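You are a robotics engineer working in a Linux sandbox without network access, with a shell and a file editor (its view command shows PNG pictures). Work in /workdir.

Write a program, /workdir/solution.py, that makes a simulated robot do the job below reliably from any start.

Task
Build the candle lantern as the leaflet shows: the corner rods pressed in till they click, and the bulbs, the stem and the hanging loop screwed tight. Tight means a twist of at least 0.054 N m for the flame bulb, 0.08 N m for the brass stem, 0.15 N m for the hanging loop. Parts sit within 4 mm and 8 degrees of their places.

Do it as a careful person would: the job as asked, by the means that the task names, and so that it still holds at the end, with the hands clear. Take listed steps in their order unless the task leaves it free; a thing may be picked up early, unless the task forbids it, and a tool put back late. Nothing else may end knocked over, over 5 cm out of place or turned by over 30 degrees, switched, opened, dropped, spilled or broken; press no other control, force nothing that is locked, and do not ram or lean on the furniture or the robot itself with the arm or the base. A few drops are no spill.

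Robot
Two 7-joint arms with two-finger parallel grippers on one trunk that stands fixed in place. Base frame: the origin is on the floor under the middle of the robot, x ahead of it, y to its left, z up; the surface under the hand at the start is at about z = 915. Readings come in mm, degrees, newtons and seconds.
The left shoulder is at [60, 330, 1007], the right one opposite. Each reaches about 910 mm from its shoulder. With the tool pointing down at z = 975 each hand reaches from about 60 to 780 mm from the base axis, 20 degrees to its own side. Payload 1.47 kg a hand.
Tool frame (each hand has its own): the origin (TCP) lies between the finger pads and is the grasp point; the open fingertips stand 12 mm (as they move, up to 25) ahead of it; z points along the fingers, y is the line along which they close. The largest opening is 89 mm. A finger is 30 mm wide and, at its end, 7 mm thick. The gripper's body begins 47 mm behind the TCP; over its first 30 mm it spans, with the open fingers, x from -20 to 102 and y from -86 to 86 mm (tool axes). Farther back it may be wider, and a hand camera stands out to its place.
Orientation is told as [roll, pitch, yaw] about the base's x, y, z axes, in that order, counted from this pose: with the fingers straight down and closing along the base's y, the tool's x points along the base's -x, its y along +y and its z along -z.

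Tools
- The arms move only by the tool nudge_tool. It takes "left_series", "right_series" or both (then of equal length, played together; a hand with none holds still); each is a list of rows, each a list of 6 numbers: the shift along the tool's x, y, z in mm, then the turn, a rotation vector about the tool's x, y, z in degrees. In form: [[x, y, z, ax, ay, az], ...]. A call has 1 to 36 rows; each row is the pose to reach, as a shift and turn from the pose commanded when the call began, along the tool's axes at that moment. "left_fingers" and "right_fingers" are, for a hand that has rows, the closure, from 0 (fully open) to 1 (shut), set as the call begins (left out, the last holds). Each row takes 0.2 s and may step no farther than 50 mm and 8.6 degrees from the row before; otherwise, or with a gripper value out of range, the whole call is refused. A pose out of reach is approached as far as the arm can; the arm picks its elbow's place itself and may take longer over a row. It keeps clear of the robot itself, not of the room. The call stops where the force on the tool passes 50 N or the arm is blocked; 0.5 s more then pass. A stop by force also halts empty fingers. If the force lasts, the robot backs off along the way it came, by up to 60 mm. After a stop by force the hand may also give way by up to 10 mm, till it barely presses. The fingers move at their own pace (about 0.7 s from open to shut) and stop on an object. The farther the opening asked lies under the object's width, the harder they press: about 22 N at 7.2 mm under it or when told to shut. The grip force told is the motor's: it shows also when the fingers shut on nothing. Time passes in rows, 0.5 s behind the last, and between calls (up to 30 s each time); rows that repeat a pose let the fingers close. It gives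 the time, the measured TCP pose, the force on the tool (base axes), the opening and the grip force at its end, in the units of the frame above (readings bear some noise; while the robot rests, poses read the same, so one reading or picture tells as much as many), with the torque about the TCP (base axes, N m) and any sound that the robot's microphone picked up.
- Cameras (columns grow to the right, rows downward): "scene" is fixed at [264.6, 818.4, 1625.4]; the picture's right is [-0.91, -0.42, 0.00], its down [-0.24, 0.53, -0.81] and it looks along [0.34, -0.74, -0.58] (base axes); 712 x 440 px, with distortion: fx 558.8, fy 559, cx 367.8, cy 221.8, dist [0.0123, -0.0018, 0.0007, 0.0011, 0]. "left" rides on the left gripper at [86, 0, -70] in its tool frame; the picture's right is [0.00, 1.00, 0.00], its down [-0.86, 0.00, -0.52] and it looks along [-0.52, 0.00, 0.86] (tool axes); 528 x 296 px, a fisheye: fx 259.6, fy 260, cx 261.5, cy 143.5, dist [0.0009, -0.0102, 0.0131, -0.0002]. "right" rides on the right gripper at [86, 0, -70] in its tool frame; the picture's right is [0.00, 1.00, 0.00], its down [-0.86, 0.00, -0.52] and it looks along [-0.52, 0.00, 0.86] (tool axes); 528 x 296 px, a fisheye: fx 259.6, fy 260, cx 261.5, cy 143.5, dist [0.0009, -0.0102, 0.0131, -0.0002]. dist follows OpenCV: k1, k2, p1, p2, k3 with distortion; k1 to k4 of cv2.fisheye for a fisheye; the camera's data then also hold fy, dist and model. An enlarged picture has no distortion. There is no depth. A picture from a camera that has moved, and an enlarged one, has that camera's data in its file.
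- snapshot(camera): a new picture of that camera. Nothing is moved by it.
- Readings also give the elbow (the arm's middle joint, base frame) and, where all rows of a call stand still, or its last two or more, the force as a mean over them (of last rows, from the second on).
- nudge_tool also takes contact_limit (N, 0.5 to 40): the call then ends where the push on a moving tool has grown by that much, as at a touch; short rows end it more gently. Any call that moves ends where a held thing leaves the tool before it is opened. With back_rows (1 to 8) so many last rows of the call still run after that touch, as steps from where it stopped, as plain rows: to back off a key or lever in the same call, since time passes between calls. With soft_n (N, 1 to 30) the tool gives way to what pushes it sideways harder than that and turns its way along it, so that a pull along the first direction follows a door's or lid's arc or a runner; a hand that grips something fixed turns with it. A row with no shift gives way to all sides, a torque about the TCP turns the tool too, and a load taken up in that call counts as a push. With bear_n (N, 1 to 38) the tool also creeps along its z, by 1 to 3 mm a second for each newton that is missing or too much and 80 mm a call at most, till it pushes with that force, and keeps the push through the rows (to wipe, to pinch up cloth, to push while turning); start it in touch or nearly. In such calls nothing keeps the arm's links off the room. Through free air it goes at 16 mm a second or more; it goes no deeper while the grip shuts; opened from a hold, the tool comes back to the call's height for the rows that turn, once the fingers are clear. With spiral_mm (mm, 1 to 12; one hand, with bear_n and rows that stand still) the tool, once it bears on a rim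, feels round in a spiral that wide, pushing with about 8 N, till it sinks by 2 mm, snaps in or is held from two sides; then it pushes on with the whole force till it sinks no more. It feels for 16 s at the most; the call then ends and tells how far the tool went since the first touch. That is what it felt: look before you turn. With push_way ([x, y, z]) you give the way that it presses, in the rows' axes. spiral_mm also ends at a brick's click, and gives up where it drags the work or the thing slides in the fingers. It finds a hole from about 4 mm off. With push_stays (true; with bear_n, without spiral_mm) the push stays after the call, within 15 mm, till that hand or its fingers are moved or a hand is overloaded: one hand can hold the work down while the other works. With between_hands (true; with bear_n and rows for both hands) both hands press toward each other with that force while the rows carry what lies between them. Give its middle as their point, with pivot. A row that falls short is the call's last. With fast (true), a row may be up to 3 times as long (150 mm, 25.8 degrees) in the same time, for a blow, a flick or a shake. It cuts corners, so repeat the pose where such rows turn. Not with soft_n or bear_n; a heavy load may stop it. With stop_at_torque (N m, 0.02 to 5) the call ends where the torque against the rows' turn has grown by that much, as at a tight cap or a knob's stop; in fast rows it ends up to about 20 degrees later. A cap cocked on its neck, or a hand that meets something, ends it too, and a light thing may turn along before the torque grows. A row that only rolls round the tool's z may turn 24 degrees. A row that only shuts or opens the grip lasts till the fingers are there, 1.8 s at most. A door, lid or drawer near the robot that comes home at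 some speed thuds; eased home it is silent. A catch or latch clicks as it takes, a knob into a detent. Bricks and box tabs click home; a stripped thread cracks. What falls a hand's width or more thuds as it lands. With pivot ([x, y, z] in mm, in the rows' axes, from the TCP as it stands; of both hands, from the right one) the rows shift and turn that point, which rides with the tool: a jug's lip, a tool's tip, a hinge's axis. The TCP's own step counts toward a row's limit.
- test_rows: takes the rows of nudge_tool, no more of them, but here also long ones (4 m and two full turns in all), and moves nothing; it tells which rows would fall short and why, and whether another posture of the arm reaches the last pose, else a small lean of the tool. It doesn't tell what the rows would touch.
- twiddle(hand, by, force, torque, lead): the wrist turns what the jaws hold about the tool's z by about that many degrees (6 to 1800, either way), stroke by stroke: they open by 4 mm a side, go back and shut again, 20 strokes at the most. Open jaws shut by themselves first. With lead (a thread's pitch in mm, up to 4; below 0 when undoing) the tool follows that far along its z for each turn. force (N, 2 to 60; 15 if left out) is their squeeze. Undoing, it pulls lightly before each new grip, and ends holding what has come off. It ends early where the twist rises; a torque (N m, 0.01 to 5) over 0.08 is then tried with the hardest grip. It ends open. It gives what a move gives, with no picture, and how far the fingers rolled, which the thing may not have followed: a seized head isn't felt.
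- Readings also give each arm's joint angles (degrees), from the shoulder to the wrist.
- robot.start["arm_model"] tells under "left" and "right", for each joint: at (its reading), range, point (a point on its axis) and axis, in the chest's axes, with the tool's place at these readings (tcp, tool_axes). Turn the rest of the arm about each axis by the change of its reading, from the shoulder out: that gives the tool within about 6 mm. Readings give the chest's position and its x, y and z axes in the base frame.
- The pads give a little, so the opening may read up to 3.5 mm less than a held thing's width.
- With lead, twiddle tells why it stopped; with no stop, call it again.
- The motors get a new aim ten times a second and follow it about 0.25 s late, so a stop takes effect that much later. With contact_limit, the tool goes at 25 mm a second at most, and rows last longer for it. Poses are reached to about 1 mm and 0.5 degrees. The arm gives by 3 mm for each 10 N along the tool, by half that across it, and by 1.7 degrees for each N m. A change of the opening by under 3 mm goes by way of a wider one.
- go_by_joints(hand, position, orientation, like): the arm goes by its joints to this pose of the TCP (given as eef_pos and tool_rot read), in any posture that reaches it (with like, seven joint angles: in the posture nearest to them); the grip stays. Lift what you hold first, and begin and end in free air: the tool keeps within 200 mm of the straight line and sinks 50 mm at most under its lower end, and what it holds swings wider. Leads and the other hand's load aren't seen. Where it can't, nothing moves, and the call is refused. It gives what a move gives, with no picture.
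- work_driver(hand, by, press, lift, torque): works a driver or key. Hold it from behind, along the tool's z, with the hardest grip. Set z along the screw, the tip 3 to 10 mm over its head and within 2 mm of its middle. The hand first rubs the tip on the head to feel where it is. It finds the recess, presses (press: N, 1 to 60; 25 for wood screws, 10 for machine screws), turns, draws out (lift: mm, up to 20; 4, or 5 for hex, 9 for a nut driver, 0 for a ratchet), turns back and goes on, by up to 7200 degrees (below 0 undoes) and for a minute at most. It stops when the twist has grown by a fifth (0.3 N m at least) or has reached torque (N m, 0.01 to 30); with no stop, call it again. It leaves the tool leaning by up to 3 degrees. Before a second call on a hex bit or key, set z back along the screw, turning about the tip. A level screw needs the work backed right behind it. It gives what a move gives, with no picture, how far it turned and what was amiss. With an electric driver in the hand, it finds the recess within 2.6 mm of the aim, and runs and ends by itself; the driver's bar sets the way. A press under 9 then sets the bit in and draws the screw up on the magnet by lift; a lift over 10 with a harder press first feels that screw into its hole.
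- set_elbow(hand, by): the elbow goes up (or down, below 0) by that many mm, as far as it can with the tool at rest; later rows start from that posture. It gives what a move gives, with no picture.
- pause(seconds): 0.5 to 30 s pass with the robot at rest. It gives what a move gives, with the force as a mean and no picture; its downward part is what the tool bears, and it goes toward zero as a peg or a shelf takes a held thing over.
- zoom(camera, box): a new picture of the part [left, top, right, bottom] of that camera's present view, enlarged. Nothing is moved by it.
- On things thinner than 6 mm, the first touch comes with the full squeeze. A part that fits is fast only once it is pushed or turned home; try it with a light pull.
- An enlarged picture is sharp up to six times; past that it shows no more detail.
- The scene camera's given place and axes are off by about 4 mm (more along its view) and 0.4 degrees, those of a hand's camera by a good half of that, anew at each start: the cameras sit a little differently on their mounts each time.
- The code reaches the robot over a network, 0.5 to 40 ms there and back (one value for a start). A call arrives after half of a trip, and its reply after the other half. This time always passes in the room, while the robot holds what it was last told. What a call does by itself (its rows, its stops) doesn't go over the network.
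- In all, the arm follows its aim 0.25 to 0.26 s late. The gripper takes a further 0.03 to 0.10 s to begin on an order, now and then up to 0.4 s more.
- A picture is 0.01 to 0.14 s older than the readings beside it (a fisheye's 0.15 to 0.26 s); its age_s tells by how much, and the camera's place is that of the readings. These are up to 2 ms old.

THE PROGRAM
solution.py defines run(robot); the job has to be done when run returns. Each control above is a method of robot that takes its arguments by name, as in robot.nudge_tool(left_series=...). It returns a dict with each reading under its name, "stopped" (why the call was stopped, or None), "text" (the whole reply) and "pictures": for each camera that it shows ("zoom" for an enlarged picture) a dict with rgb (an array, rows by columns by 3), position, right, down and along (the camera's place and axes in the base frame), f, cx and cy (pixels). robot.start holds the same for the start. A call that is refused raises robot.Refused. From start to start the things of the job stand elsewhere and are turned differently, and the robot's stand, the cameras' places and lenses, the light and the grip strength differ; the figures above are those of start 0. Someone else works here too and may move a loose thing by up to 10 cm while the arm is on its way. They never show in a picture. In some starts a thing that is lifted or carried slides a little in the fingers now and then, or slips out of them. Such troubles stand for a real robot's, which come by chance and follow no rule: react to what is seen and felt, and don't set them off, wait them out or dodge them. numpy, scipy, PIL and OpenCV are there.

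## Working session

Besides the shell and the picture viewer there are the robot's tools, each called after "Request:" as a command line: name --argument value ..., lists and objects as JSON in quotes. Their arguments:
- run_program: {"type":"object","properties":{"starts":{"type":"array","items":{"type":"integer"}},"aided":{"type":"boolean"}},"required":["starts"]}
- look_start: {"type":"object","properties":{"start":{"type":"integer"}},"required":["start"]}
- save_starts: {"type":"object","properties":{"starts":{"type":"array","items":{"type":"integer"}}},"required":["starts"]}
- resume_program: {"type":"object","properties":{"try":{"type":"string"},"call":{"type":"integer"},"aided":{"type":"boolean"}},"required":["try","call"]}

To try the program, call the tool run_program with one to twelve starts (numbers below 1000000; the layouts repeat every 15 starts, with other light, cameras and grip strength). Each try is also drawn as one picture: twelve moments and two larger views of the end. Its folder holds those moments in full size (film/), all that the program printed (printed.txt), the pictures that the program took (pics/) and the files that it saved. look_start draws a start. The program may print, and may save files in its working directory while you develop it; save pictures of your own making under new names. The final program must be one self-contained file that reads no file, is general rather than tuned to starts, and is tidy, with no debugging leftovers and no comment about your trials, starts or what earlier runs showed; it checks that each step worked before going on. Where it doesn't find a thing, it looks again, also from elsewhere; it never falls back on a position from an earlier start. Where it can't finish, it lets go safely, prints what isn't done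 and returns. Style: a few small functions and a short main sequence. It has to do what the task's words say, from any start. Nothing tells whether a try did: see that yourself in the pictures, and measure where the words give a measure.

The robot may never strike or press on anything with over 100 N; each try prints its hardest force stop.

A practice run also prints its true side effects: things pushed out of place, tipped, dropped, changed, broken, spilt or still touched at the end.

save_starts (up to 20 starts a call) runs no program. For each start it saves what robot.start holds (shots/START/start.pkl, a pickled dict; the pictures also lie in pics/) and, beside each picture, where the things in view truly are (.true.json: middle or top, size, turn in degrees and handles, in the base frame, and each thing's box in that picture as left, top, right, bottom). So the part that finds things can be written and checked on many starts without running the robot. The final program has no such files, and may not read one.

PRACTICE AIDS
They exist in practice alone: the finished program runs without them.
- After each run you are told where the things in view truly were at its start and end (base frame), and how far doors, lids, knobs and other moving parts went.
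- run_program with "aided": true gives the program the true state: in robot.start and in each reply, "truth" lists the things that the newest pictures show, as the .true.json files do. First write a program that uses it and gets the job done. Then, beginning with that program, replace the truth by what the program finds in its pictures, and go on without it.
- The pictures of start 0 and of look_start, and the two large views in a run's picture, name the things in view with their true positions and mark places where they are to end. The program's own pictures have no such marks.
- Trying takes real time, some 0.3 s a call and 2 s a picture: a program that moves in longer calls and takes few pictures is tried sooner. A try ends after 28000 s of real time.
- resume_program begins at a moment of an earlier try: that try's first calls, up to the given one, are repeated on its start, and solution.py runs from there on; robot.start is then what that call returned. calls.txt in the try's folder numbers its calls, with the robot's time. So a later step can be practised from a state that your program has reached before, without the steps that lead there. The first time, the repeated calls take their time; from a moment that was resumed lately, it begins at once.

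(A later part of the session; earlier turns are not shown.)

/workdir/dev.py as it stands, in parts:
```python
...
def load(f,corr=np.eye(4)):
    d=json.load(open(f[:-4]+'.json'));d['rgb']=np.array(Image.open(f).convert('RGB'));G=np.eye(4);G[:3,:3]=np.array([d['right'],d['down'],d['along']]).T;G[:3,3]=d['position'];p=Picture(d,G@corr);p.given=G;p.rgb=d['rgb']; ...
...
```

```bash
cd /workdir; for s in 124 125; do echo "=== $s"; awk '/TESTDROP/{f=1} f' runs/032_start$s/log.txt | cut -c1-230 | head -75; done
```

```text
=== 124
406 771s TESTDROP loop <535.9,359.8,32.6 y4.7 l42.1>
407 772s    ! nudge_tool the left wrist leant on something, up to 6 N
407 772s TROUBLE the loop slipped out of the fingers
408 773s    ! nudge_tool the left wrist leant on something, up to 5 N
409 774s    ! nudge_tool the left wrist leant on something, up to 5 N
413 782s inspect loop <535.2,349.0,0.0 y4.5 l0.0> 32.6 <535.3,382.4,2.4 y2.7 l41.8> 0.19
419 796s seen [[0.8 534 384 0] [0.75 533 407 0] [0.52 497 213 0] [1.08 531 401 103] [0.3 498 215 103] [0.17 502 235 103]]
423 809s inspect loop <533.3,378.0,12.1 y-174.5 l103.0> 20 <533.2,377.7,12.8 y-173.7 l103.6> 0.82
424 811s room loop 14.9 287.1
424 811s plan loop 14.9 left 90 90 <533.2,377.7,13.4 y6.1 l103.0>
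426 822s locate loop <535.4,380.4,13.3 y11.0 l103.0> 0.61 [2.15 2.76]
430 828s  at grasp -1.9 [0.1 0.3 -0.7]
432 830s took loop left 90 o 33.6 g 24 [-23.7 -0.22 20.9]
436 836s load loop [-0.23 -0.35 -1.95 -0.29 -0.05 0.37] 0.73 <523.9,115.5,262.7 y-112.3 l0.3>
436 836s no host base <523.1,113.9,0.0 y-13.3 l0.0> 0.2
436 836s TROUBLE the base is not where it was
439 846s set down loop <535.4,380.6,13.4 y11.3 l103.0> [0.6 0.1 0.1]
452 864s large base 0.41 0.36 <519.1,111.5,0.0 y-17.2 l0.0>
452 864s room loop 14.9 293.5
452 864s plan loop 14.9 left 90 90 <535.4,380.4,13.3 y11.0 l103.0>
456 880s locate loop <533.8,382.0,13.3 y7.4 l103.0> 0.54 [-1.62 1.6]
458 885s  at grasp -1.8 [-0.4 0.6 0.5]
460 887s took loop left 90 o 33.4 g 24.9 [-24.7 0.02 21.1]
466 896s load loop [-0.63 -0.09 -2.23 -1.13 -0.6 -0.22] 0.94 <519.3,112.5,263.3 y-117.7 l1.1>
466 896s no host base <517.5,105.2,0.0 y-9.2 l0.0> 0.19
466 896s TROUBLE the base is not where it was
471 908s set down loop <533.4,382.8,12.8 y7.3 l102.9> [0.8 0.5 0.4]
475 913s    ! nudge_tool left hand out of reach, approached as far as the arm can: row 2 (row 2: joint 5, 6 at its end (1 is at the shoulder); short by 37.0 mm and 3.0 degrees)
477 915s TROUBLE the left hand was stopped on its way: it fell short
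478 916s    ! nudge_tool left hand out of reach, approached as far as the arm can: row 1 (row 1: joint 5, 6 at its end (1 is at the shoulder); short by 14.0 mm and 0.0 degrees)
478 916s room loop 14.9 295.3
478 916s plan loop 14.9 left 90 90 <533.8,382.0,13.3 y7.4 l103.0>
482 925s locate loop <526.6,384.6,13.2 y-6.6 l103.0> 0.62 [-7.19 2.59]
484 929s  at grasp -1.8 [-0.8 0.6 1.1]
486 931s took loop left 90 o 32.6 g 22.3 [-24 0.37 21.2]
492 940s load loop [-1.93 0.42 -3.01 -0.26 -0.63 -0.06] 0.63 <521.4,110.4,260.7 y-117.0 l0.8>
492 940s no host base <524.3,113.6,0.0 y-13.6 l0.0> 0.2
492 940s TROUBLE the base is not where it was
497 952s set down loop <526.4,384.3,11.7 y-6.3 l102.9> [1.5 -0.3 0.3]
501 957s    ! nudge_tool left hand out of reach, approached as far as the arm can: row 1 (row 1: joint 5, 6 at its end (1 is at the shoulder); short by 27.0 mm and 1.0 degrees)
503 958s TROUBLE the left hand was stopped on its way: it fell short
504 959s    ! nudge_tool left hand out of reach, approached as far as the arm can: row 1 (row 1: joint 5, 6 at its end (1 is at the shoulder); short by 14.0 mm and 0.0 degrees)
504 959s room loop 15 297.9
504 959s plan loop 15 left 90 90 <526.6,384.6,13.2 y-6.6 l103.0>
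508 969s locate loop <519.3,389.7,13.1 y-19.8 l103.0> 0.53 [-7.21 5.13]
511 974s  at grasp -1.6 [-0.6 0.7 1]
513 976s no grip 23.5 0.3 [-0.75 0.07 0.52]
514 978s TROUBLE the fingers did not close on the loop
515 979s room loop 15 301.7
515 979s plan loop 12.9 left -90 -90 <519.3,389.7,13.1 y-19.8 l103.0>
516 987s    ! nudge_tool left hand out of reach, approached as far as the arm can: row 7 (row 7: joint 5, 6 at its end (1 is at the shoulder); short by 2.0 mm and 8.0 degrees)
518 989s TROUBLE the left hand was stopped on its way: it fell short
519 990s    ! nudge_tool left hand out of reach, approached as far as the arm can: row 1 (row 1: joint 5, 6 at its end (1 is at the shoulder); short by 14.0 mm and 0.0 degrees)
520 991s    ! nudge_tool left hand out of reach, approached as far as the arm can: row 1 (row 1: joint 5, 6 at its end (1 is at the shoulder); short by 28.0 mm and 1.0 degrees)
522 992s TROUBLE the left hand was stopped on its way: it fell short
523 993s    ! nudge_tool left hand out of reach, approached as far as the arm can: row 1 (row 1: joint 5, 6 at its end (1 is at the shoulder); short by 14.0 mm and 0.0 degrees)
524 994s    ! nudge_tool left hand out of reach, approached as far as the arm can: row 1 (row 1: joint 5, 6 at its end (1 is at the shoulder); short by 14.0 mm and 0.0 degrees)
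525 995s    ! nudge_tool left hand out of reach, approached as far as the arm can: row 1 (row 1: joint 5, 6 at its end (1 is at the shoulder); short by 27.0 mm and 1.0 degrees)
527 997s TROUBLE the left hand was stopped on its way: it fell short
528 997s    ! nudge_tool left hand out of reach, approached as far as the arm can: row 1 (row 1: joint 5, 6 at its end (1 is at the shoulder); short by 14.0 mm and 0.0 degrees)
529 998s    ! nudge_tool left hand out of reach, approached as far as the arm can: row 1 (row 1: joint 5, 6 at its end (1 is at the shoulder); short by 14.0 mm and 0.0 degrees)
530 999s    ! nudge_tool left hand out of reach, approached as far as the arm can: row 1 (row 1: joint 5, 6 at its end (1 is at the shoulder); short by 37.0 mm and 1.0 degrees)
532 1001s TROUBLE the left hand was stopped on its way: it fell short
533 1001s    ! nudge_tool left hand out of reach, approached as far as the arm can: row 1 (row 1: joint 5, 6 at its end (1 is at the shoulder); short by 13.0 mm and 0.0 degrees)
534 1002s    ! nudge_tool left hand out of reach, approached as far as the arm can: row 1 (row 1: joint 5, 6 at its end (1 is at the shoulder); short by 14.0 mm and 0.0 degrees)
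535 1003s    ! nudge_tool left hand out of reach, approached as far as the arm can: row 1 (row 1: joint 5, 6 at its end (1 is at the shoulder); short by 37.0 mm and 1.0 degrees)
537 1005s TROUBLE the left hand was stopped on its way: it fell short
538 1006s    ! nudge_tool left hand out of reach, approached as far as the arm can: row 1 (row 1: joint 5, 6 at its end (1 is at the shoulder); short by 14.0 mm and 0.0 degrees)
539 1006s    ! nudge_tool left hand out of reach, approached as far as the arm can: row 1 (row 1: joint 5, 6 at its end (1 is at the shoulder); short by 16.0 mm and 0.0 degrees)
540 1007s    ! nudge_tool left hand out of reach, approached as far as the arm can: row 1 (row 1: joint 5, 6 at its end (1 is at the shoulder); short by 35.0 mm and 1.0 degrees)
542 1009s TROUBLE the left hand was stopped on its way: it fell short
543 1010s    ! nudge_tool left hand out of reach, approached as far as the arm can: row 1 (row 1: joint 5, 6 at its end (1 is at the shoulder); short by 15.0 mm and 0.0 degrees)
544 1010s    ! nudge_tool left hand out of reach, approached as far as the arm can: row 1 (row 1: joint 5, 6 at its end (1 is at the shoulder); short by 16.0 mm and 0.0 degrees)
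545 1011s    ! nudge_tool left hand out of reach, approached as far as the arm can: row 1 (row 1: joint 5, 6 at its end (1 is at the shoulder); short by 36.0 mm and 1.0 degrees)
547 1013s TROUBLE the left hand was stopped on its way: it fell short
=== 125
432 849s TESTDROP loop <362.5,80.4,28.1 y77.8 l48.0>
433 850s TROUBLE the loop slipped out of the fingers
443 865s inspect loop <361.2,80.4,0.0 y77.8 l0.0> 28.1 <386.9,88.5,-8.3 y82.2 l36.6> 0.24
455 886s seen [[0.72 384 82 0] [0.72 451 157 0] [0.8 472 38 0] [0.64 405 79 0] [1.09 400 78 103] [0.51 458 116 103] [0.53 457 168 103] [0.36 443 76 103]]
463 903s inspect loop <377.0,84.3,10.6 y74.5 l103.0> 20 <377.1,84.3,12.6 y72.6 l103.5> 0.88
464 904s room loop -1 140.2
464 904s plan loop 14.7 right 90 -120 <377.0,84.3,13.4 y72.6 l103.0>
469 924s locate loop <376.6,84.9,12.8 y73.1 l103.0> 0.85 [-0.44 0.53]
474 930s  at grasp -1.8 [0.3 -0.8 0.7]
476 932s took loop right -120 o 33.6 g 23.7 [35.8 0.95 5.97]
482 942s set down loop <326.1,286.6,12.7 y72.6 l103.0> [-0.3 0.4 0.8]
485 944s locate loop <325.2,286.5,11.8 y71.3 l103.0> 0.84 [-2.47 -0.53]
485 944s plan loop 15.9 left 270 75 <325.2,286.5,11.8 y71.3 l103.0>
492 958s locate loop <327.2,286.8,13.0 y71.4 l103.0> 0.92 [2 0.35]
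496 964s  at grasp -2.2 [0.5 0 0.8]
499 966s took loop left 75 o 33.9 g 23.2 [-19.7 -0.47 29.4]
503 972s load loop [0.28 -0.02 -0.14 -0.52 -0.03 -0.32] 0.95 <530.7,119.0,264.8 y60.3 l0.7>
503 972s no host base <532.2,120.0,0.0 y-2.9 l0.0> 0.33
503 972s TROUBLE the base is not where it was
509 984s set down loop <327.1,286.6,13.1 y71.4 l102.7> [-0.1 -0.4 -0.1]
524 1005s large base 0.4 0.32 <521.6,110.1,0.0 y3.7 l0.0>
524 1005s room loop 16.9 243.2
524 1005s plan loop 16.9 left 270 75 <327.2,286.8,13.0 y71.4 l103.0>
528 1019s locate loop <327.3,286.4,13.5 y71.8 l103.0> 0.93 [0.13 -0.39]
531 1024s  at grasp -2 [0.4 0.5 -0.3]
534 1027s took loop left 75 o 33.4 g 23.1 [-20 0.12 28.8]
540 1035s load loop [-0.14 0.08 0.28 0.03 -0 0.06] 0.94 <522.1,109.3,265.6 y63.8 l0.2>
540 1035s no host base <515.2,104.0,0.0 y-2.2 l0.0> 0.22
540 1035s TROUBLE the base is not where it was
546 1047s set down loop <326.6,285.1,13.2 y71.8 l103.0> [0.5 0.1 -0.4]
561 1067s large base 0.42 0.49 <529.8,113.4,0.0 y2.0 l0.0>
561 1067s room loop 16.9 246.5
561 1067s plan loop 16.9 left 270 75 <327.3,286.4,13.5 y71.8 l103.0>
565 1082s locate loop <327.3,285.0,13.5 y71.9 l103.0> 0.94 [-0.04 -1.43]
567 1086s  at grasp -1.8 [-0.3 0.7 0.6]
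570 1088s took loop left 75 o 33.6 g 23.9 [-19.7 -0.78 30.1]
576 1096s load loop [-0.21 -0.04 -0.39 -1.12 0.2 -0.49] 0.93 <529.8,112.6,264.9 y61.4 l1.4>
576 1096s no host base <529.3,119.8,0.0 y-0.5 l0.0> 0.32
576 1096s TROUBLE the base is not where it was
582 1109s set down loop <327.3,285.8,12.4 y71.9 l103.1> [0.4 -0.4 -1]
597 1130s large base 0.4 0.36 <526.7,121.2,0.0 y-3.3 l0.0>
597 1130s room loop 15.1 238.1
597 1130s plan loop 15.1 left 270 90 <327.3,285.0,13.5 y71.9 l103.0>
601 1144s locate loop <328.3,285.3,14.2 y70.6 l103.0> 0.76 [1.02 0.3]
603 1148s  at grasp -2.6 [0.1 -1 -0.2]
606 1151s took loop left 90 o 33.8 g 24.4 [-24.4 0.29 21.1]
610 1157s load loop [-1.27 0.13 -1.24 0.7 -0.36 -0.39] 0.95 <526.8,117.4,261.1 y56.1 l1.1>
610 1157s no host base <529.9,118.5,0.0 y0.5 l0.0> 0.29
610 1157s TROUBLE the base is not where it was
613 1166s set down loop <327.0,284.9,13.0 y70.6 l103.1> [1.1 -0.8 0.4]
628 1187s large base 0.41 0.41 <528.7,112.4,0.0 y-2.3 l0.0>
628 1187s room loop 15.9 244.6
628 1187s plan loop 15.9 left 270 75 <328.3,285.3,14.2 y70.6 l103.0>
632 1202s locate loop <328.1,284.2,13.7 y71.1 l103.0> 0.91 [-0.15 -1.1]
634 1206s  at grasp -2.3 [-0.4 0.1 0.5]
637 1209s took loop left 75 o 33.5 g 23.5 [-19.5 0.1 29.2]
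641 1215s load loop [-0.6 0.05 -0.59 0.05 -0.2 0.15] 0.97 <528.2,111.8,264.5 y57.8 l0.2>
641 1215s host base <529.6,118.9,0.0 y-0.6 l0.0> 0.37 [0.62 6.59 1.72] local [-0.31 0.29] 0.58
644 1220s  gauge 0.68 [0.1 -0.5 0.9]
648 1223s  down [0.28 -0.66 -0.18] [1.3 -0.5 3.5]
651 1226s check loop [-0.53 -1.12 2 -0.34 -0.25 0.28] 0.91
651 1226s LOOP PLACED
655 1232s host base <530.3,120.0,0.0 y0.7 l0.0> 0.66 [0.94 0.82 1.32] local [-0.47 -0.56] 0.65
659 1238s regrip 6.3
664 1246s set down loop <370.3,284.6,0.9 y-5.2 l0.2> [-0.5 -0.2 0.5]
666 1249s room loop 30.2 230.4
666 1249s plan loop 30.2 left 0 0 <370.0,285.0,0.0 y-5.0 l0.0>
668 1251s locate loop <370.8,284.4,0.0 y-6.1 l0.0> 0.93 [0.76 -0.62]
673 1256s  at grasp 0.4 [0.2 0 0.5]
674 1258s took loop left 0 o 6.3 g 28 [0.84 0.22 46.7]
678 1264s TESTDROP loop <370.8,289.8,30.1 y-3.4 l45.4>
679 1266s TROUBLE the loop slipped out of the fingers
685 1275s inspect loop <370.8,284.4,0.0 y-3.4 l0.0> 30.5 <386.5,314.3,17.7 y-0.6 l19.3> 0.25
691 1290s seen [[0.76 375 316 0] [0.68 388 335 0] [0.74 443 151 0] [0.71 277 311 0] [1.13 384 331 103] [0.58 445 144 103] [0.31 271 291 103] [0.31 272 386 103]]
697 1305s inspect loop <375.4,308.9,11.0 y158.5 l103.0> 20 <375.4,308.3,12.3 y157.6 l103.5> 0.68
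```

```bash
cd /workdir; sed -n '470,480p;515,521p' runs/032_start124/trace.txt | sed 's/F=.*J=/J=/' | cut -c1-330; echo; awk '$1>=697' runs/032_start125/log.txt | head -24 | cut -c1-220; python3 - <<'E'
import pickle
s=pickle.load(open('/workdir/shots/4/start.pkl','rb'));print(s['arm_model']['left'])
E
```

```text
470 906.2 nudge_tool left rows=2 {} p=[529.6, 412.7, 959.2] r=[-0.3, -12.3, -81.6] J=[142.0, -38.7, -141.2, 72.3, 168.8, -75.7, -84.8] 
471 908.0 nudge_tool left rows=6 {'contact_limit': np.float64(4.0)} p=[529.7, 413.4, 943.0] r=[-0.5, -12.2, -81.5] J=[136.7, -42.4, -130.9, 74.5, 160.9, -74.8, -79.5] stopped in row 6 (left hand): touch
472 909.1 nudge_tool left rows=2 {'left_fingers': 0.5069767441860465} p=[530.5, 412.5, 943.0] r=[-0.5, -12.2, -81.0] J=[136.8, -42.3, -130.9, 74.5, 161.0, -74.6, -78.9] 
473 910.3 nudge_tool left rows=3 {} p=[529.5, 413.1, 993.7] r=[-0.5, -12.2, -81.0] J=[135.7, -43.6, -122.9, 67.6, 156.5, -83.2, -75.4] 
474 911.4 nudge_tool left rows=3 {} p=[531.2, 413.0, 1042.5] r=[-0.5, -12.3, -81.0] J=[139.7, -45.2, -120.7, 56.0, 154.2, -92.7, -74.8] 
475 912.9 nudge_tool left rows=8 {'left_fingers': 0.0} p=[529.5, 385.6, 1074.1] r=[0.1, -10.6, -83.1] J=[157.4, -37.4, -155.2, 49.5, 175.8, -94.8, -86.0] left hand out of reach, approached as far as the arm can: row 2 (row 2: joint 5, 6 at its end (1 is at the shoulder); short by 37.0 mm and 3.0 degrees)
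476 913.8 set_elbow left rows=0 {'hand': 'left', 'by': 200} p=[529.4, 385.8, 1073.7] r=[0.0, -10.6, -83.1] J=[157.4, -37.5, -155.1, 49.6, 175.7, -94.7, -86.0] left hand out of reach, approached as far as the arm can: row 1
477 914.7 nudge_tool left rows=2 {} p=[529.4, 385.8, 1073.7] r=[0.0, -10.6, -83.1] J=[157.4, -37.5, -155.1, 49.6, 175.7, -94.7, -86.0] 
478 915.5 nudge_tool left rows=3 {} p=[527.9, 385.9, 1076.9] r=[0.0, -10.6, -83.1] J=[157.3, -37.3, -154.9, 49.3, 175.7, -95.2, -85.9] left hand out of reach, approached as far as the arm can: row 1 (row 1: joint 5, 6 at its end (1 is at the shoulder); short by 14.0 mm and 0.0 degrees)
479 923.0 nudge_tool left rows=4 {'left_fingers': 0.31955922865013775} p=[530.1, 409.5, 993.7] r=[0.3, -13.0, -82.8] J=[140.8, -39.0, -136.5, 67.7, 167.1, -80.8, -83.9] 
480 924.1 set_elbow left rows=0 {'hand': 'left', 'by': 200} p=[530.3, 409.5, 994.0] r=[0.3, -13.0, -82.8] J=[145.8, -36.7, -147.0, 67.4, 173.9, -80.2, -88.5] left hand out of reach, approached as far as the arm can: row 1
515 978.9 nudge_tool left rows=3 {} p=[528.8, 417.7, 993.4] r=[0.2, -13.2, -109.7] J=[142.0, -48.9, -126.5, 57.5, 155.5, -91.8, -104.9] 
516 987.4 nudge_tool left rows=26 {'left_fingers': 0.31955922865013775} p=[527.3, 416.5, 1022.7] r=[9.0, -9.1, -153.1] J=[154.0, -43.0, -155.0, 50.9, 174.8, -94.3, -158.9] left hand out of reach, approached as far as the arm can: row 7 (row 7: joint 5, 6 at its end (1 is at the shoulder); short by 2.0 mm and 8.0 degrees)
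517 988.2 set_elbow left rows=0 {'hand': 'left', 'by': 200} p=[527.2, 416.5, 1022.6] r=[8.9, -9.1, -153.1] J=[154.0, -43.1, -155.0, 50.9, 174.8, -94.3, -158.8] left hand out of reach, approached as far as the arm can: row 1
518 989.2 nudge_tool left rows=2 {} p=[527.2, 416.5, 1022.6] r=[8.9, -9.1, -153.1] J=[154.0, -43.1, -155.0, 50.9, 174.8, -94.3, -158.8] 
519 989.9 nudge_tool left rows=3 {} p=[526.5, 415.8, 1025.5] r=[8.9, -9.1, -153.1] J=[154.0, -42.9, -154.7, 50.7, 174.7, -94.7, -158.7] left hand out of reach, approached as far as the arm can: row 1 (row 1: joint 5, 6 at its end (1 is at the shoulder); short by 14.0 mm and 0.0 degrees)
520 990.7 nudge_tool left rows=10 {} p=[519.3, 418.5, 1035.7] r=[8.9, -8.6, -153.0] J=[152.6, -40.8, -153.8, 52.6, 174.6, -94.6, -158.8] left hand out of reach, approached as far as the arm can: row 1 (row 1: joint 5, 6 at its end (1 is at the shoulder); short by 28.0 mm and 1.0 degrees)
521 991.5 set_elbow left rows=0 {'hand': 'left', 'by': 200} p=[519.4, 418.1, 1035.7] r=[8.9, -8.6, -153.0] J=[152.6, -40.8, -153.8, 52.6, 174.6, -94.7, -158.8] left hand out of reach, approached as far as the arm can: row 1

697 1305s inspect loop <375.4,308.9,11.0 y158.5 l103.0> 20 <375.4,308.3,12.3 y157.6 l103.5> 0.68
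698 1306s room loop 16.8 257.4
698 1306s plan loop 16.8 left 90 75 <375.4,308.3,13.4 y-22.5 l103.0>
700 1318s locate loop <375.5,309.3,13.9 y-22.5 l103.0> 0.91 [0.09 1.06]
703 1322s  at grasp -2.1 [-0.7 -0.1 0.7]
706 1325s took loop left 75 o 33.9 g 24.4 [-18.9 -0.2 28.4]
710 1332s load loop [-0.54 -0 -0.4 -0.81 0.03 -0.44] 0.95 <531.5,119.0,263.8 y-119.6 l0.8>
710 1332s no host base <529.9,114.5,0.0 y-4.5 l0.0> 0.2
710 1332s TROUBLE the base is not where it was
714 1342s set down loop <375.1,308.9,13.2 y-22.5 l102.9> [0.1 -0.1 -0.7]
729 1361s large base 0.39 0.46 <520.0,102.0,0.0 y11.2 l0.0>
729 1361s room loop 16.8 267.6
729 1361s plan loop 16.8 left 90 75 <375.5,309.3,13.9 y-22.5 l103.0>
731 1376s locate loop <375.5,309.5,13.5 y-22.5 l103.0> 0.91 [0.03 0.19]
733 1380s  at grasp -2.2 [-0.4 -0.3 -0.2]
735 1382s took loop left 75 o 33.4 g 24.1 [-19 -0.37 28.8]
741 1390s load loop [-0.36 0.04 -0.58 -0.1 -0.22 -0.18] 0.95 <519.9,100.7,263.4 y-109.1 l0.6>
741 1390s host base <524.8,101.0,0.0 y11.3 l0.0> 0.38 [4.49 -1.86 0.1] local [0.15 0.4] 0.61
743 1395s  gauge 0.67 [-1 -0.3 0.6]
746 1398s  down [-0.29 -0.86 0.3] [-0.6 -1.2 -0.7]
749 1400s check loop [0.95 -0.68 0.74 0.1 0.3 -0.05] 0.9
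749 1400s LOOP PLACED
750 1403s    ! nudge_tool left hand out of reach, approached as far as the arm can: row 9 (row 9: joint 5 at its end (1 is at the shoulder); short by 2.0 mm and 7.0 degrees)
750 1403s TROUBLE the left hand was stopped on its way: it fell short
{'at': [60.26, -25.85, -21.44, 105.53, -9.28, 98.63, -140.64], 'range': [[-175.0, 175.0], [-116.0, 118.0], [-175.0, 175.0], [-3.0, 181.0], [-175.0, 175.0], [-95.0, 178.0], [-175.0, 175.0]], 'point': [[60.0, 330.0, 0.0], [60.0, 330.0, 0.0], [-3.4, 440.9, 263.7], [35.1, 412.2, 285.0], [295.9, 214.3, 412.0], [295.9, 214.3, 412.0], [354.6, 166.1, 315.0]], 'axis': [[0.0, 0.0, -1.0], [0.8682, 0.4961, 0.0], [0.2163, -0.3785, -0.9], [0.6449, 0.7475, -0.1594], [-0.7642, 0.6273, -0.1501], [0.6345, 0.7729, 0.0], [0.0, 0.0, 1.0]], 'slides': [False, False, False, False, False, False, False], 'tcp': [354.6, 166.1, 165.2], 'tool_axes': [[-1.0, 0.0004, 0.0], [0.0004, 1.0, 0.0], [0.0, 0.0, -1.0]]}
```

```bash
cd /workdir; for s in 120 123 126 121 127 132; do echo "=== $s"; grep -E "TESTDROP|TROUBLE|plan (loop|bulb)|took (loop|bulb|top)|host.*|PLACED|gauge|peck|tight|! |inspect|load loop" runs/032_start$s/log.txt | awk '/TESTDROP|bulb/{f=1} f' | grep -v -E "heard|twiddle|torque against" | awk '/plan (rod|stem)/{next} /host/{if(!l)next} {l=/load loop/; print}' | cut -c1-170 | head -60; done
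```

```text
=== 120
61 125s inspect bulb <405.7,42.7,20.0 y-143.7 l96.0> 20 <405.6,43.3,21.4 y-143.7 l96.4> 0.82
68 139s inspect rosette <854.6,-430.3,0.0 y-0.4 l0.0> 20 <863.9,-425.2,-3.0 y-10.2 l18.9> 0.21
71 150s TROUBLE the base is not where it was
128 246s plan bulb 14.9 right 272.1 120 <405.6,43.3,21.4 y-143.7 l96.4>
138 266s took bulb right 120 o 23.4 g 22.3 [-31.5 0.12 4.24]
146 275s plan bulb 22.3 left 77.1 -40 <364.6,-45.9,14.5 y-146.1 l96.4>
157 298s took bulb left -40 o 23 g 18.6 [7.21 0.03 36.5]
163 308s  gauge -1.05 [0.9 -0.8 0.9]
175 386s tight bulb True 905
292 543s  gauge 0.93 [0.5 -0.1 1.1]
309 672s tight stem True 1474
317 682s took top frame left 0 o 27.9 g 21.8 [0.63 0.08 77.5]
383 786s plan loop 30 left 0 0 <330.9,-216.9,0.0 y-17.4 l0.0>
389 796s took loop left 0 o 6.5 g 22.5 [-0.27 -0.12 46.7]
393 802s TESTDROP loop <331.3,-216.6,27.9 y-19.3 l47.8>
394 804s TROUBLE the loop slipped out of the fingers
405 822s inspect loop <331.5,-217.3,0.0 y-19.3 l0.0> 27.9 <335.8,-234.7,3.1 y-27.5 l6.1> 0.31
415 849s inspect loop <336.8,-230.0,11.8 y-11.2 l103.0> 20 <336.5,-229.6,13.0 y-11.5 l103.7> 0.77
416 850s plan loop 21.3 right 90 -50 <336.5,-229.5,13.4 y-11.5 l103.0>
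425 865s took loop right -50 o 33.6 g 18.4 [11.3 -0.28 39.6]
431 873s load loop [0.05 -0.03 -0.15 -0.32 0.04 0.05] 0.97 <538.2,129.2,264.1 y78.0 l0.3>
431 873s host base <538.4,129.9,0.0 y-142.3 l0.0> 0.71 [0.39 -0.53 -0.13] local [-0.6 0.24] 0.66
434 878s  gauge 0.11 [0 -0.1 1.1]
443 886s LOOP PLACED
462 920s plan loop 29.9 left 180 0 <370.0,285.0,0.0 y-116.0 l0.0>
469 929s took loop left 0 o 6.3 g 22.8 [-0.8 -0.08 45.5]
473 937s TESTDROP loop <368.8,284.9,27.2 y-117.0 l48.0>
474 938s TROUBLE the loop slipped out of the fingers
484 952s inspect loop <369.1,284.4,0.0 y-117.0 l0.0> 27.2 <368.9,283.7,-0.6 y-119.9 l0.4> 0.92
485 954s plan loop 29.9 left 180 0 <368.8,283.7,0.0 y-119.9 l0.0>
494 967s took loop left 0 o 6.4 g 22.5 [-0.73 0.72 46.8]
498 974s TESTDROP loop <368.2,283.9,28.0 y-119.6 l48.1>
499 975s TROUBLE the loop slipped out of the fingers
509 988s inspect loop <368.8,284.0,0.0 y-119.6 l0.0> 28 <367.8,284.5,-1.1 y-112.7 l0.7> 0.87
510 990s plan loop 29.9 left 180 0 <367.8,284.8,0.0 y-112.7 l0.0>
518 1002s took loop left 0 o 6.3 g 23.3 [-0.95 0.07 46.5]
522 1008s load loop [-0 0.07 0.04 -0.1 0.43 -0.02] 0.96 <539.2,128.6,263.7 y157.4 l0.5>
522 1008s host base <540.1,129.5,0.0 y-142.2 l0.0> 0.63 [-0.8 0.88 0.26] local [-0.6 -0.01] 0.71
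525 1012s  gauge 0.33 [-0.3 -0.2 -0.6]
531 1018s LOOP PLACED
543 1035s plan loop 29.9 left 180 0 <425.0,330.0,0.0 y-116.0 l0.0>
550 1043s took loop left 0 o 6.1 g 22.6 [0.33 -0.34 47.7]
554 1048s load loop [-0 -0.01 0.64 -0.07 -0.02 0.16] 0.92 <540.2,130.3,265.3 y158.0 l2.1>
554 1048s host base <540.7,129.3,0.0 y-142.3 l0.0> 0.67 [-0.7 1.21 -0.1] local [-0.32 -0.11] 0.72
557 1053s  gauge 0.85 [-0.9 0.2 0.2]
608 1171s    ! nudge_tool stopped in row 13 (left hand): the torque grew by the amount asked; the commanded pose is now the measured one
716 1279s tight loop True 1534.9
=== 123
50 117s inspect bulb <363.8,-361.4,11.3 y-85.4 l96.0> 20 <364.3,-361.3,12.8 y-85.5 l95.9> 0.78
67 145s plan loop 28.9 left 0 0 <531.3,106.7,0.0 y-27.3 l0.0>
77 164s took loop left 0 o 6.3 g 27.4 [0.32 0.21 47.5]
116 218s plan bulb 13.2 right 90 -120 <364.3,-361.3,14.8 y-85.0 l96.0>
122 231s took bulb right -120 o 23 g 22.2 [31.3 -0.26 4.46]
131 244s plan bulb 13.6 left 90 -90 <351.9,356.0,15.3 y-175.3 l96.0>
142 277s took bulb left -90 o 23.1 g 22.3 [23.7 0.06 15.6]
151 288s plan bulb 16.9 left 90 -75 <572.7,256.4,14.7 y-174.7 l96.0>
156 297s took bulb left -75 o 23 g 22.2 [17.5 0.12 24.5]
164 308s  gauge -1.58 [0.4 0.6 1.9]
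177 388s tight bulb True 905
262 512s  gauge 0.89 [-0.3 -0.1 -0.1]
274 623s tight stem True 1439
282 636s took top frame left 0 o 28.1 g 24.8 [-0.11 -0.27 77.2]
311 679s plan loop 30.3 left 0 0 <528.8,395.5,0.0 y-27.9 l0.0>
319 692s took loop left 0 o 6.7 g 27 [0.51 -0.27 46.9]
323 699s TESTDROP loop <529.4,395.1,28.2 y-26.9 l48.0>
324 700s TROUBLE the loop slipped out of the fingers
332 713s inspect loop <529.4,395.7,0.0 y-26.9 l0.0> 28.2 <530.1,398.8,-1.3 y-31.3 l1.3> 0.89
333 715s plan loop 30.2 left 0 0 <529.7,399.2,0.0 y-31.3 l0.0>
338 722s took loop left 0 o 6.5 g 28 [-0.06 0.43 46]
342 728s TESTDROP loop <530.9,399.8,28.0 y-30.3 l48.2>
343 730s TROUBLE the loop slipped out of the fingers
349 740s inspect loop <530.8,398.3,0.0 y-30.3 l0.0> 28 <531.3,401.3,-0.7 y-30.5 l1.1> 0.93
350 742s plan loop 29.8 left 0 0 <531.0,401.6,0.0 y-30.5 l0.0>
355 750s took loop left 0 o 6.2 g 27.9 [0.49 0.36 45.6]
359 756s TESTDROP loop <530.5,401.5,28.3 y-29.9 l47.8>
360 757s TROUBLE the loop slipped out of the fingers
366 768s inspect loop <531.5,401.4,0.0 y-29.9 l0.0> 28.3 <529.5,399.8,-0.5 y-31.5 l0.9> 0.93
367 770s plan loop 29.8 left 0 0 <529.3,400.1,0.0 y-31.5 l0.0>
372 778s took loop left 0 o 6.4 g 27.7 [-0.57 -0.03 46.3]
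378 784s load loop [-0.01 0.04 -0.59 0.02 0.35 0] 0.93 <428.7,69.1,263.1 y-29.9 l0.5>
378 784s host base <430.6,69.1,0.0 y130.5 l0.0> 0.58 [-0.64 0.08 0.26] local [-0.63 -1.04] 0.59
380 789s  gauge 0.01 [0.1 1 -0.1]
385 794s  peck 1.7 0
389 798s  peck -1.7 0
394 804s  peck 0.85 1.47
399 808s LOOP PLACED
412 825s plan loop 30.3 left 0 0 <380.0,295.0,0.0 y20.0 l0.0>
417 832s took loop left 0 o 6.3 g 28 [-0.29 -0.05 45.9]
423 838s load loop [0.2 0.07 -0.47 0.09 0.16 -0.01] 0.91 <430.0,68.0,263.5 y-29.4 l0.0>
423 838s host base <429.7,69.0,0.0 y130.5 l0.0> 0.65 [-0.15 0.29 -0.03] local [-0.26 -0.05] 0.65
426 842s  gauge 0.02 [1.3 -0.9 1.1]
475 964s    ! nudge_tool stopped in row 19 (left hand): the torque grew by the amount asked; the commanded pose is now the measured one
559 1051s    ! nudge_tool stopped in row 2 (left hand): the torque grew by the amount asked; the commanded pose is now the measured one
577 1069s tight loop True 1590.2
=== 126
49 114s inspect bulb <449.6,180.6,14.4 y96.3 l96.0> 20 <449.5,181.1,12.9 y95.8 l95.4> 0.81
117 219s took top frame left 0 o 28 g 24.8 [0.35 0.41 77.6]
124 228s plan bulb 19.7 left 270 60 <449.5,181.1,14.8 y96.0 l96.0>
129 240s took bulb left 60 o 23 g 27.4 [-14.3 -0.3 30.5]
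135 249s  gauge -0.21 [0.7 -0.5 1.8]
148 329s tight bulb True 899
204 424s    ! nudge_tool the right tool went since the first touch: [-1.1, -0.1, -1.2]
206 428s  peck 1.7 0
210 433s  peck -1.7 0
214 438s  peck 0.85 1.47
220 444s  peck -0.85 -1.47
236 480s    ! nudge_tool the right tool went since the first touch: [-0.9, 0.6, -1.4]
238 483s  peck 0 1.7
244 490s  peck -0 -1.7
248 495s  peck 1.47 0.85
252 500s  peck -1.47 -0.85
299 564s  gauge 0.11 [0.5 0.1 -0.2]
312 686s tight stem True 1424
320 699s took top frame left 0 o 27.9 g 25.1 [0.03 0.15 77.2]
349 738s plan loop 29.9 left 0 0 <350.6,-187.9,0.0 y-1.9 l0.0>
356 748s took loop left 0 o 6.5 g 27.6 [-0.52 0.31 46.6]
358 750s    ! nudge_tool left hand out of reach, approached as far as the arm can: row 4 (row 4: the arm is stretched; short by 8.0 mm and 8.0 degrees)
360 753s TESTDROP loop <349.0,-185.2,33.8 y-3.5 l19.5>
361 755s TROUBLE the loop slipped out of the fingers
370 771s inspect loop <350.5,-188.0,0.0 y-3.5 l0.0> 33.8 <360.2,-154.5,42.1 y14.0 l32.0> 0.21
380 798s inspect loop <338.6,-166.5,14.2 y-175.9 l103.0> 20 <338.6,-166.3,13.5 y-175.6 l103.4> 0.69
381 800s plan loop 21.6 left -90 -50 <338.6,-166.3,13.4 y4.5 l103.0>
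390 816s took loop left -50 o 33.5 g 22.7 [10.8 -0.77 40]
394 822s load loop [-0.09 -0.1 -0.58 -1.16 -0.34 0.04] 0.87 <485.0,34.0,264.8 y-38.8 l1.3>
394 822s host base <485.1,34.1,0.0 y1.4 l0.0> 0.64 [-0.23 -0.44 0.19] local [-0.39 -0.07] 0.59
396 826s  gauge 0.07 [0.1 -0.1 0.9]
400 830s TROUBLE the loop slipped out of the fingers
406 841s inspect loop <485.4,34.6,237.6 y-38.7 l0.0> 20 <513.9,58.8,240.2 y-28.6 l49.8> 0.26
417 873s inspect loop <579.3,-83.0,0.0 y-91.6 l0.0> 31.4 <583.1,-80.5,33.7 y-104.2 l7.4> 0.29
426 889s inspect loop <529.1,112.7,0.0 y5.5 l0.0> 31.4 <516.5,94.7,-13.9 y-1.2 l18.3> 0.51
432 901s inspect loop <510.9,112.2,0.0 y4.1 l0.0> 31.4 <499.3,97.2,-0.3 y2.7 l16.3> 0.5
474 999s inspect loop <671.3,39.4,14.0 y139.9 l103.0> 20 <671.0,39.3,14.4 y142.6 l103.8> 0.68
475 1000s plan loop -1 None 0 0 None
475 1000s TROUBLE no hand can take the loop to its place
488 1034s inspect loop <670.7,39.7,13.4 y143.2 l103.0> 20 <670.7,39.4,13.5 y142.3 l103.8> 0.7
488 1034s plan loop -1 None 0 0 None
488 1034s TROUBLE no hand can take the loop to its place
503 1073s inspect loop <671.1,39.7,13.1 y143.6 l103.0> 20 <670.7,39.5,13.5 y142.4 l103.8> 0.7
503 1073s plan loop -1 None 0 0 None
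503 1073s TROUBLE no hand can take the loop to its place
516 1108s inspect loop <670.9,39.8,13.0 y140.9 l103.0> 20 <670.4,39.5,13.7 y138.0 l106.1> 0.54
516 1108s plan loop -1 None 0 0 None
516 1108s TROUBLE no hand can take the loop to its place
529 1142s inspect loop <671.3,39.8,12.8 y144.5 l103.0> 20 <671.2,39.2,13.3 y142.8 l103.7> 0.57
529 1142s plan loop -1 None 0 0 None
529 1142s TROUBLE no hand can take the loop to its place
544 1178s inspect loop <670.6,39.9,12.9 y141.1 l103.0> 20 <670.7,39.6,13.2 y141.8 l103.8> 0.68
544 1178s plan loop -1 None 0 0 None
544 1178s TROUBLE no hand can take the loop to its place
=== 121
137 244s plan bulb 31 left 315 0 <389.5,-67.1,0.0 y0.6 l0.0>
149 260s took bulb left 0 o 23.4 g 22.5 [0.66 -0.13 42.1]
256 411s  gauge 0.62 [0.1 0.3 0.6]
275 534s tight stem True 1424
278 539s TROUBLE the top frame is not where it was
289 564s inspect top frame <375.5,371.1,0.0 y3.8 l0.0> 20 <375.4,371.1,-0.4 y3.6 l0.1> 0.62
298 586s took top frame left 0 o 27.7 g 26 [-0.25 -0.28 76.9]
307 600s TESTDROP top frame <391.2,146.8,220.4 y-86.6 l0.2>
308 602s TROUBLE the top frame slipped out of the fingers
318 613s inspect top frame <391.5,135.2,165.8 y-86.6 l0.0> 54.6 <398.6,147.4,177.9 y-78.2 l6.8> 0.78
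327 651s took top frame left 0 o 28.2 g 25 [-2.32 -0.27 77.5]
342 676s    ! nudge_tool the left forearm leant on something, up to 42 N | hardest press of base, trunk or arm so far: 35 N | stopped in row 12 (left hand): the arm was b
344 679s    ! nudge_tool hardest press of base, trunk or arm so far: 35 N
344 679s TROUBLE the left hand was stopped on its way: stopped in row 12 (left hand): the arm was blocked (forearm on something outside); the commanded pose is now the me
345 680s    ! nudge_tool hardest press of base, trunk or arm so far: 35 N
346 686s    ! nudge_tool hardest press of base, trunk or arm so far: 35 N
348 688s    ! nudge_tool hardest press of base, trunk or arm so far: 35 N
350 689s    ! nudge_tool hardest press of base, trunk or arm so far: 35 N
351 690s    ! nudge_tool hardest press of base, trunk or arm so far: 35 N
352 691s    ! nudge_tool hardest press of base, trunk or arm so far: 35 N
354 693s    ! nudge_tool hardest press of base, trunk or arm so far: 35 N
355 694s    ! nudge_tool hardest press of base, trunk or arm so far: 35 N
356 695s    ! nudge_tool hardest press of base, trunk or arm so far: 35 N
357 697s    ! nudge_tool hardest press of base, trunk or arm so far: 35 N
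358 700s    ! nudge_tool hardest press of base, trunk or arm so far: 35 N
361 703s    ! nudge_tool hardest press of base, trunk or arm so far: 35 N
362 704s    ! nudge_tool hardest press of base, trunk or arm so far: 35 N
363 704s    ! nudge_tool hardest press of base, trunk or arm so far: 35 N
365 708s    ! nudge_tool hardest press of base, trunk or arm so far: 35 N
366 709s    ! nudge_tool hardest press of base, trunk or arm so far: 35 N
367 709s plan loop 30.3 left 0 0 <312.4,-84.5,0.0 y-29.3 l0.0>
368 713s    ! nudge_tool hardest press of base, trunk or arm so far: 35 N
370 715s    ! nudge_tool hardest press of base, trunk or arm so far: 35 N
372 716s    ! nudge_tool hardest press of base, trunk or arm so far: 35 N
373 717s    ! nudge_tool hardest press of base, trunk or arm so far: 35 N
374 718s    ! nudge_tool hardest press of base, trunk or arm so far: 35 N
375 720s    ! nudge_tool hardest press of base, trunk or arm so far: 35 N
376 721s    ! nudge_tool hardest press of base, trunk or arm so far: 35 N
376 721s took loop left 0 o 6.2 g 27.5 [-0.34 0.07 46.1]
377 722s    ! nudge_tool hardest press of base, trunk or arm so far: 35 N
378 724s    ! nudge_tool hardest press of base, trunk or arm so far: 35 N
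379 725s    ! nudge_tool hardest press of base, trunk or arm so far: 35 N
380 727s    ! pause hardest press of base, trunk or arm so far: 35 N
380 727s TESTDROP loop <314.1,-83.9,27.6 y-30.7 l48.1>
381 728s    ! nudge_tool hardest press of base, trunk or arm so far: 35 N
381 728s TROUBLE the loop slipped out of the fingers
382 730s    ! nudge_tool hardest press of base, trunk or arm so far: 35 N
383 731s    ! nudge_tool hardest press of base, trunk or arm so far: 35 N
384 735s    ! nudge_tool hardest press of base, trunk or arm so far: 35 N
386 737s    ! nudge_tool hardest press of base, trunk or arm so far: 35 N
387 742s    ! nudge_tool hardest press of base, trunk or arm so far: 35 N
389 746s    ! nudge_tool hardest press of base, trunk or arm so far: 35 N
391 748s    ! nudge_tool hardest press of base, trunk or arm so far: 35 N
392 748s inspect loop <314.0,-84.3,0.0 y-30.7 l0.0> 27.6 <315.9,-83.0,-1.1 y-31.4 l1.2> 0.72
393 750s    ! nudge_tool hardest press of base, trunk or arm so far: 35 N
393 750s plan loop 30.3 left 0 0 <316.3,-83.2,0.0 y-31.4 l0.0>
394 754s    ! nudge_tool hardest press of base, trunk or arm so far: 35 N
396 756s    ! nudge_tool hardest press of base, trunk or arm so far: 35 N
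397 760s    ! nudge_tool hardest press of base, trunk or arm so far: 35 N
399 762s    ! nudge_tool hardest press of base, trunk or arm so far: 35 N
=== 127
273 545s TESTDROP top frame <521.3,42.5,218.3 y-71.2 l2.8>
274 546s TROUBLE the top frame slipped out of the fingers
280 556s inspect top frame <510.3,39.6,165.8 y-71.2 l0.0> 52.5 <524.3,34.7,177.6 y-62.1 l7.1> 0.77
285 594s took top frame left 20 o 28.1 g 23 [-27.4 0.06 77.1]
313 633s plan loop 27.1 left 0 6 <550.0,281.2,0.0 y40.6 l0.0>
318 642s took loop left 6 o 6.2 g 25.3 [-6.71 -0.61 45.4]
322 649s TESTDROP loop <551.4,280.6,28.2 y40.4 l47.9>
323 650s TROUBLE the loop slipped out of the fingers
329 658s inspect loop <549.8,280.1,0.0 y40.4 l0.0> 28.1 <542.1,282.8,-0.6 y36.4 l0.8> 0.92
330 661s plan loop 27.1 left 0 6 <541.8,282.8,0.0 y36.4 l0.0>
335 670s took loop left 6 o 6.2 g 26.2 [-5.91 -0.25 44.4]
339 676s TESTDROP loop <542.9,284.5,27.2 y35.5 l48.0>
340 678s TROUBLE the loop slipped out of the fingers
346 686s inspect loop <542.2,282.9,0.0 y35.5 l0.0> 27.2 <542.3,285.3,-0.6 y31.7 l0.6> 0.93
347 689s plan loop 27.1 left 0 6 <542.1,285.3,0.0 y31.7 l0.0>
354 699s took loop left 6 o 6.3 g 25.8 [-5.47 0.35 46.5]
358 705s TESTDROP loop <543.0,284.5,28.5 y31.5 l48.1>
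359 707s TROUBLE the loop slipped out of the fingers
365 716s inspect loop <542.6,285.4,0.0 y31.5 l0.0> 28.5 <525.6,303.9,-4.8 y26.8 l14.9> 0.27
379 746s inspect loop <530.1,297.2,12.9 y-148.1 l103.0> 20 <530.4,297.2,13.0 y-148.4 l103.6> 0.84
380 747s plan loop 16.7 left 90 75 <530.4,297.1,13.4 y31.6 l103.0>
389 769s took loop left 75 o 33.4 g 22.5 [-18.6 0.48 29.8]
395 778s load loop [-0.17 0 -0.22 0.3 -0.52 0.31] 0.96 <509.2,38.9,263.7 y-131.2 l0.4>
395 778s host base <509.8,39.4,0.0 y-71.4 l0.0> 0.53 [-0.26 -0.31 0.08] local [1.06 -0.48] 0.65
399 784s  gauge 0.83 [0.2 0.1 0.4]
405 789s LOOP PLACED
414 803s    ! nudge_tool stopped in row 3 (left hand): the held thing left the tool; the commanded pose is now the measured one
422 813s inspect loop <510.1,39.3,237.6 y-131.6 l0.0> 48 <514.6,37.5,237.2 y-131.9 l0.2> 0.84
=== 132
258 485s TESTDROP top frame <524.1,98.5,217.3 y-11.6 l0.6>
259 486s TROUBLE the top frame slipped out of the fingers
267 496s inspect top frame <514.9,93.0,165.8 y-11.6 l0.0> 51.5 <515.7,96.3,199.2 y-14.6 l17.0> 0.75
275 532s took top frame left 20 o 28 g 26.1 [-22.3 -0.95 78.2]
302 573s plan loop 30 left 0 0 <331.7,202.2,0.0 y34.2 l0.0>
313 589s took loop left 0 o 6.6 g 27.7 [-0.2 -0.27 47]
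317 595s TESTDROP loop <333.2,204.7,27.6 y32.1 l47.9>
318 597s TROUBLE the loop slipped out of the fingers
324 605s inspect loop <331.9,202.6,0.0 y32.1 l0.0> 28.2 <333.7,203.9,-1.1 y32.3 l0.9> 0.91
325 608s plan loop 30 left 0 0 <333.3,203.7,0.0 y32.3 l0.0>
331 618s took loop left 0 o 6.5 g 27 [0.34 -0.01 46.5]
335 625s TESTDROP loop <333.2,204.3,28.2 y32.2 l48.1>
336 626s TROUBLE the loop slipped out of the fingers
342 635s inspect loop <333.8,203.8,0.0 y32.2 l0.0> 28.2 <332.3,204.9,-0.9 y38.9 l0.6> 0.9
343 637s plan loop 30 left 0 0 <332.1,204.8,0.0 y38.9 l0.0>
352 650s took loop left 0 o 6.2 g 27.9 [-0.13 -0.57 46.9]
356 658s TESTDROP loop <332.1,206.3,27.5 y39.1 l47.9>
357 659s TROUBLE the loop slipped out of the fingers
365 670s inspect loop <332.4,205.1,0.0 y39.1 l0.0> 27.5 <330.2,208.0,-1.3 y38.9 l0.8> 0.89
366 672s plan loop 30 left 0 0 <329.9,207.9,0.0 y38.9 l0.0>
373 683s took loop left 0 o 6.3 g 27.4 [0.46 -0.32 47.7]
374 684s TROUBLE the loop slipped out of the fingers
380 692s inspect loop <330.6,208.2,0.0 y39.4 l0.0> 46.2 <333.1,206.4,-1.1 y47.7 l0.7> 0.84
381 695s plan loop 29.9 left 0 0 <332.8,206.4,0.0 y47.7 l0.0>
391 709s took loop left 0 o 6.3 g 27.6 [-1.42 0.31 46.6]
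395 714s load loop [-0 0.03 -0.19 -0.03 0.28 -0] 0.96 <514.8,93.4,263.6 y-31.7 l0.3>
395 714s host base <514.8,92.9,0.0 y-12.0 l0.0> 0.74 [0.72 -0.3 -0.07] local [-0.32 -0.33] 0.68
398 719s  gauge 0.02 [-0.8 -0.7 0.1]
405 726s  peck 1.7 0
409 730s  peck -1.7 0
416 737s  peck 0.85 1.47
422 742s LOOP PLACED
439 764s plan loop 30 left 0 0 <350.0,-120.0,0.0 y-114.0 l0.0>
448 773s took loop left 0 o 6.2 g 28.3 [-0.22 0.43 45.9]
452 778s load loop [0 0.06 -0.08 -0.02 -0.13 -0.08] 0.93 <515.4,94.7,265.6 y-32.2 l0.3>
452 778s host base <513.8,93.6,0.0 y-12.2 l0.0> 0.7 [0.08 -0.32 -0.28] local [-0.55 0.25] 0.7
455 783s  gauge 0.63 [0.4 -0.8 1.6]
509 908s    ! nudge_tool stopped in row 22 (left hand): the torque grew by the amount asked; the commanded pose is now the measured one
575 980s    ! nudge_tool stopped in row 2 (left hand): the torque grew by the amount asked; the commanded pose is now the measured one
602 1008s tight loop True 1592.2
```

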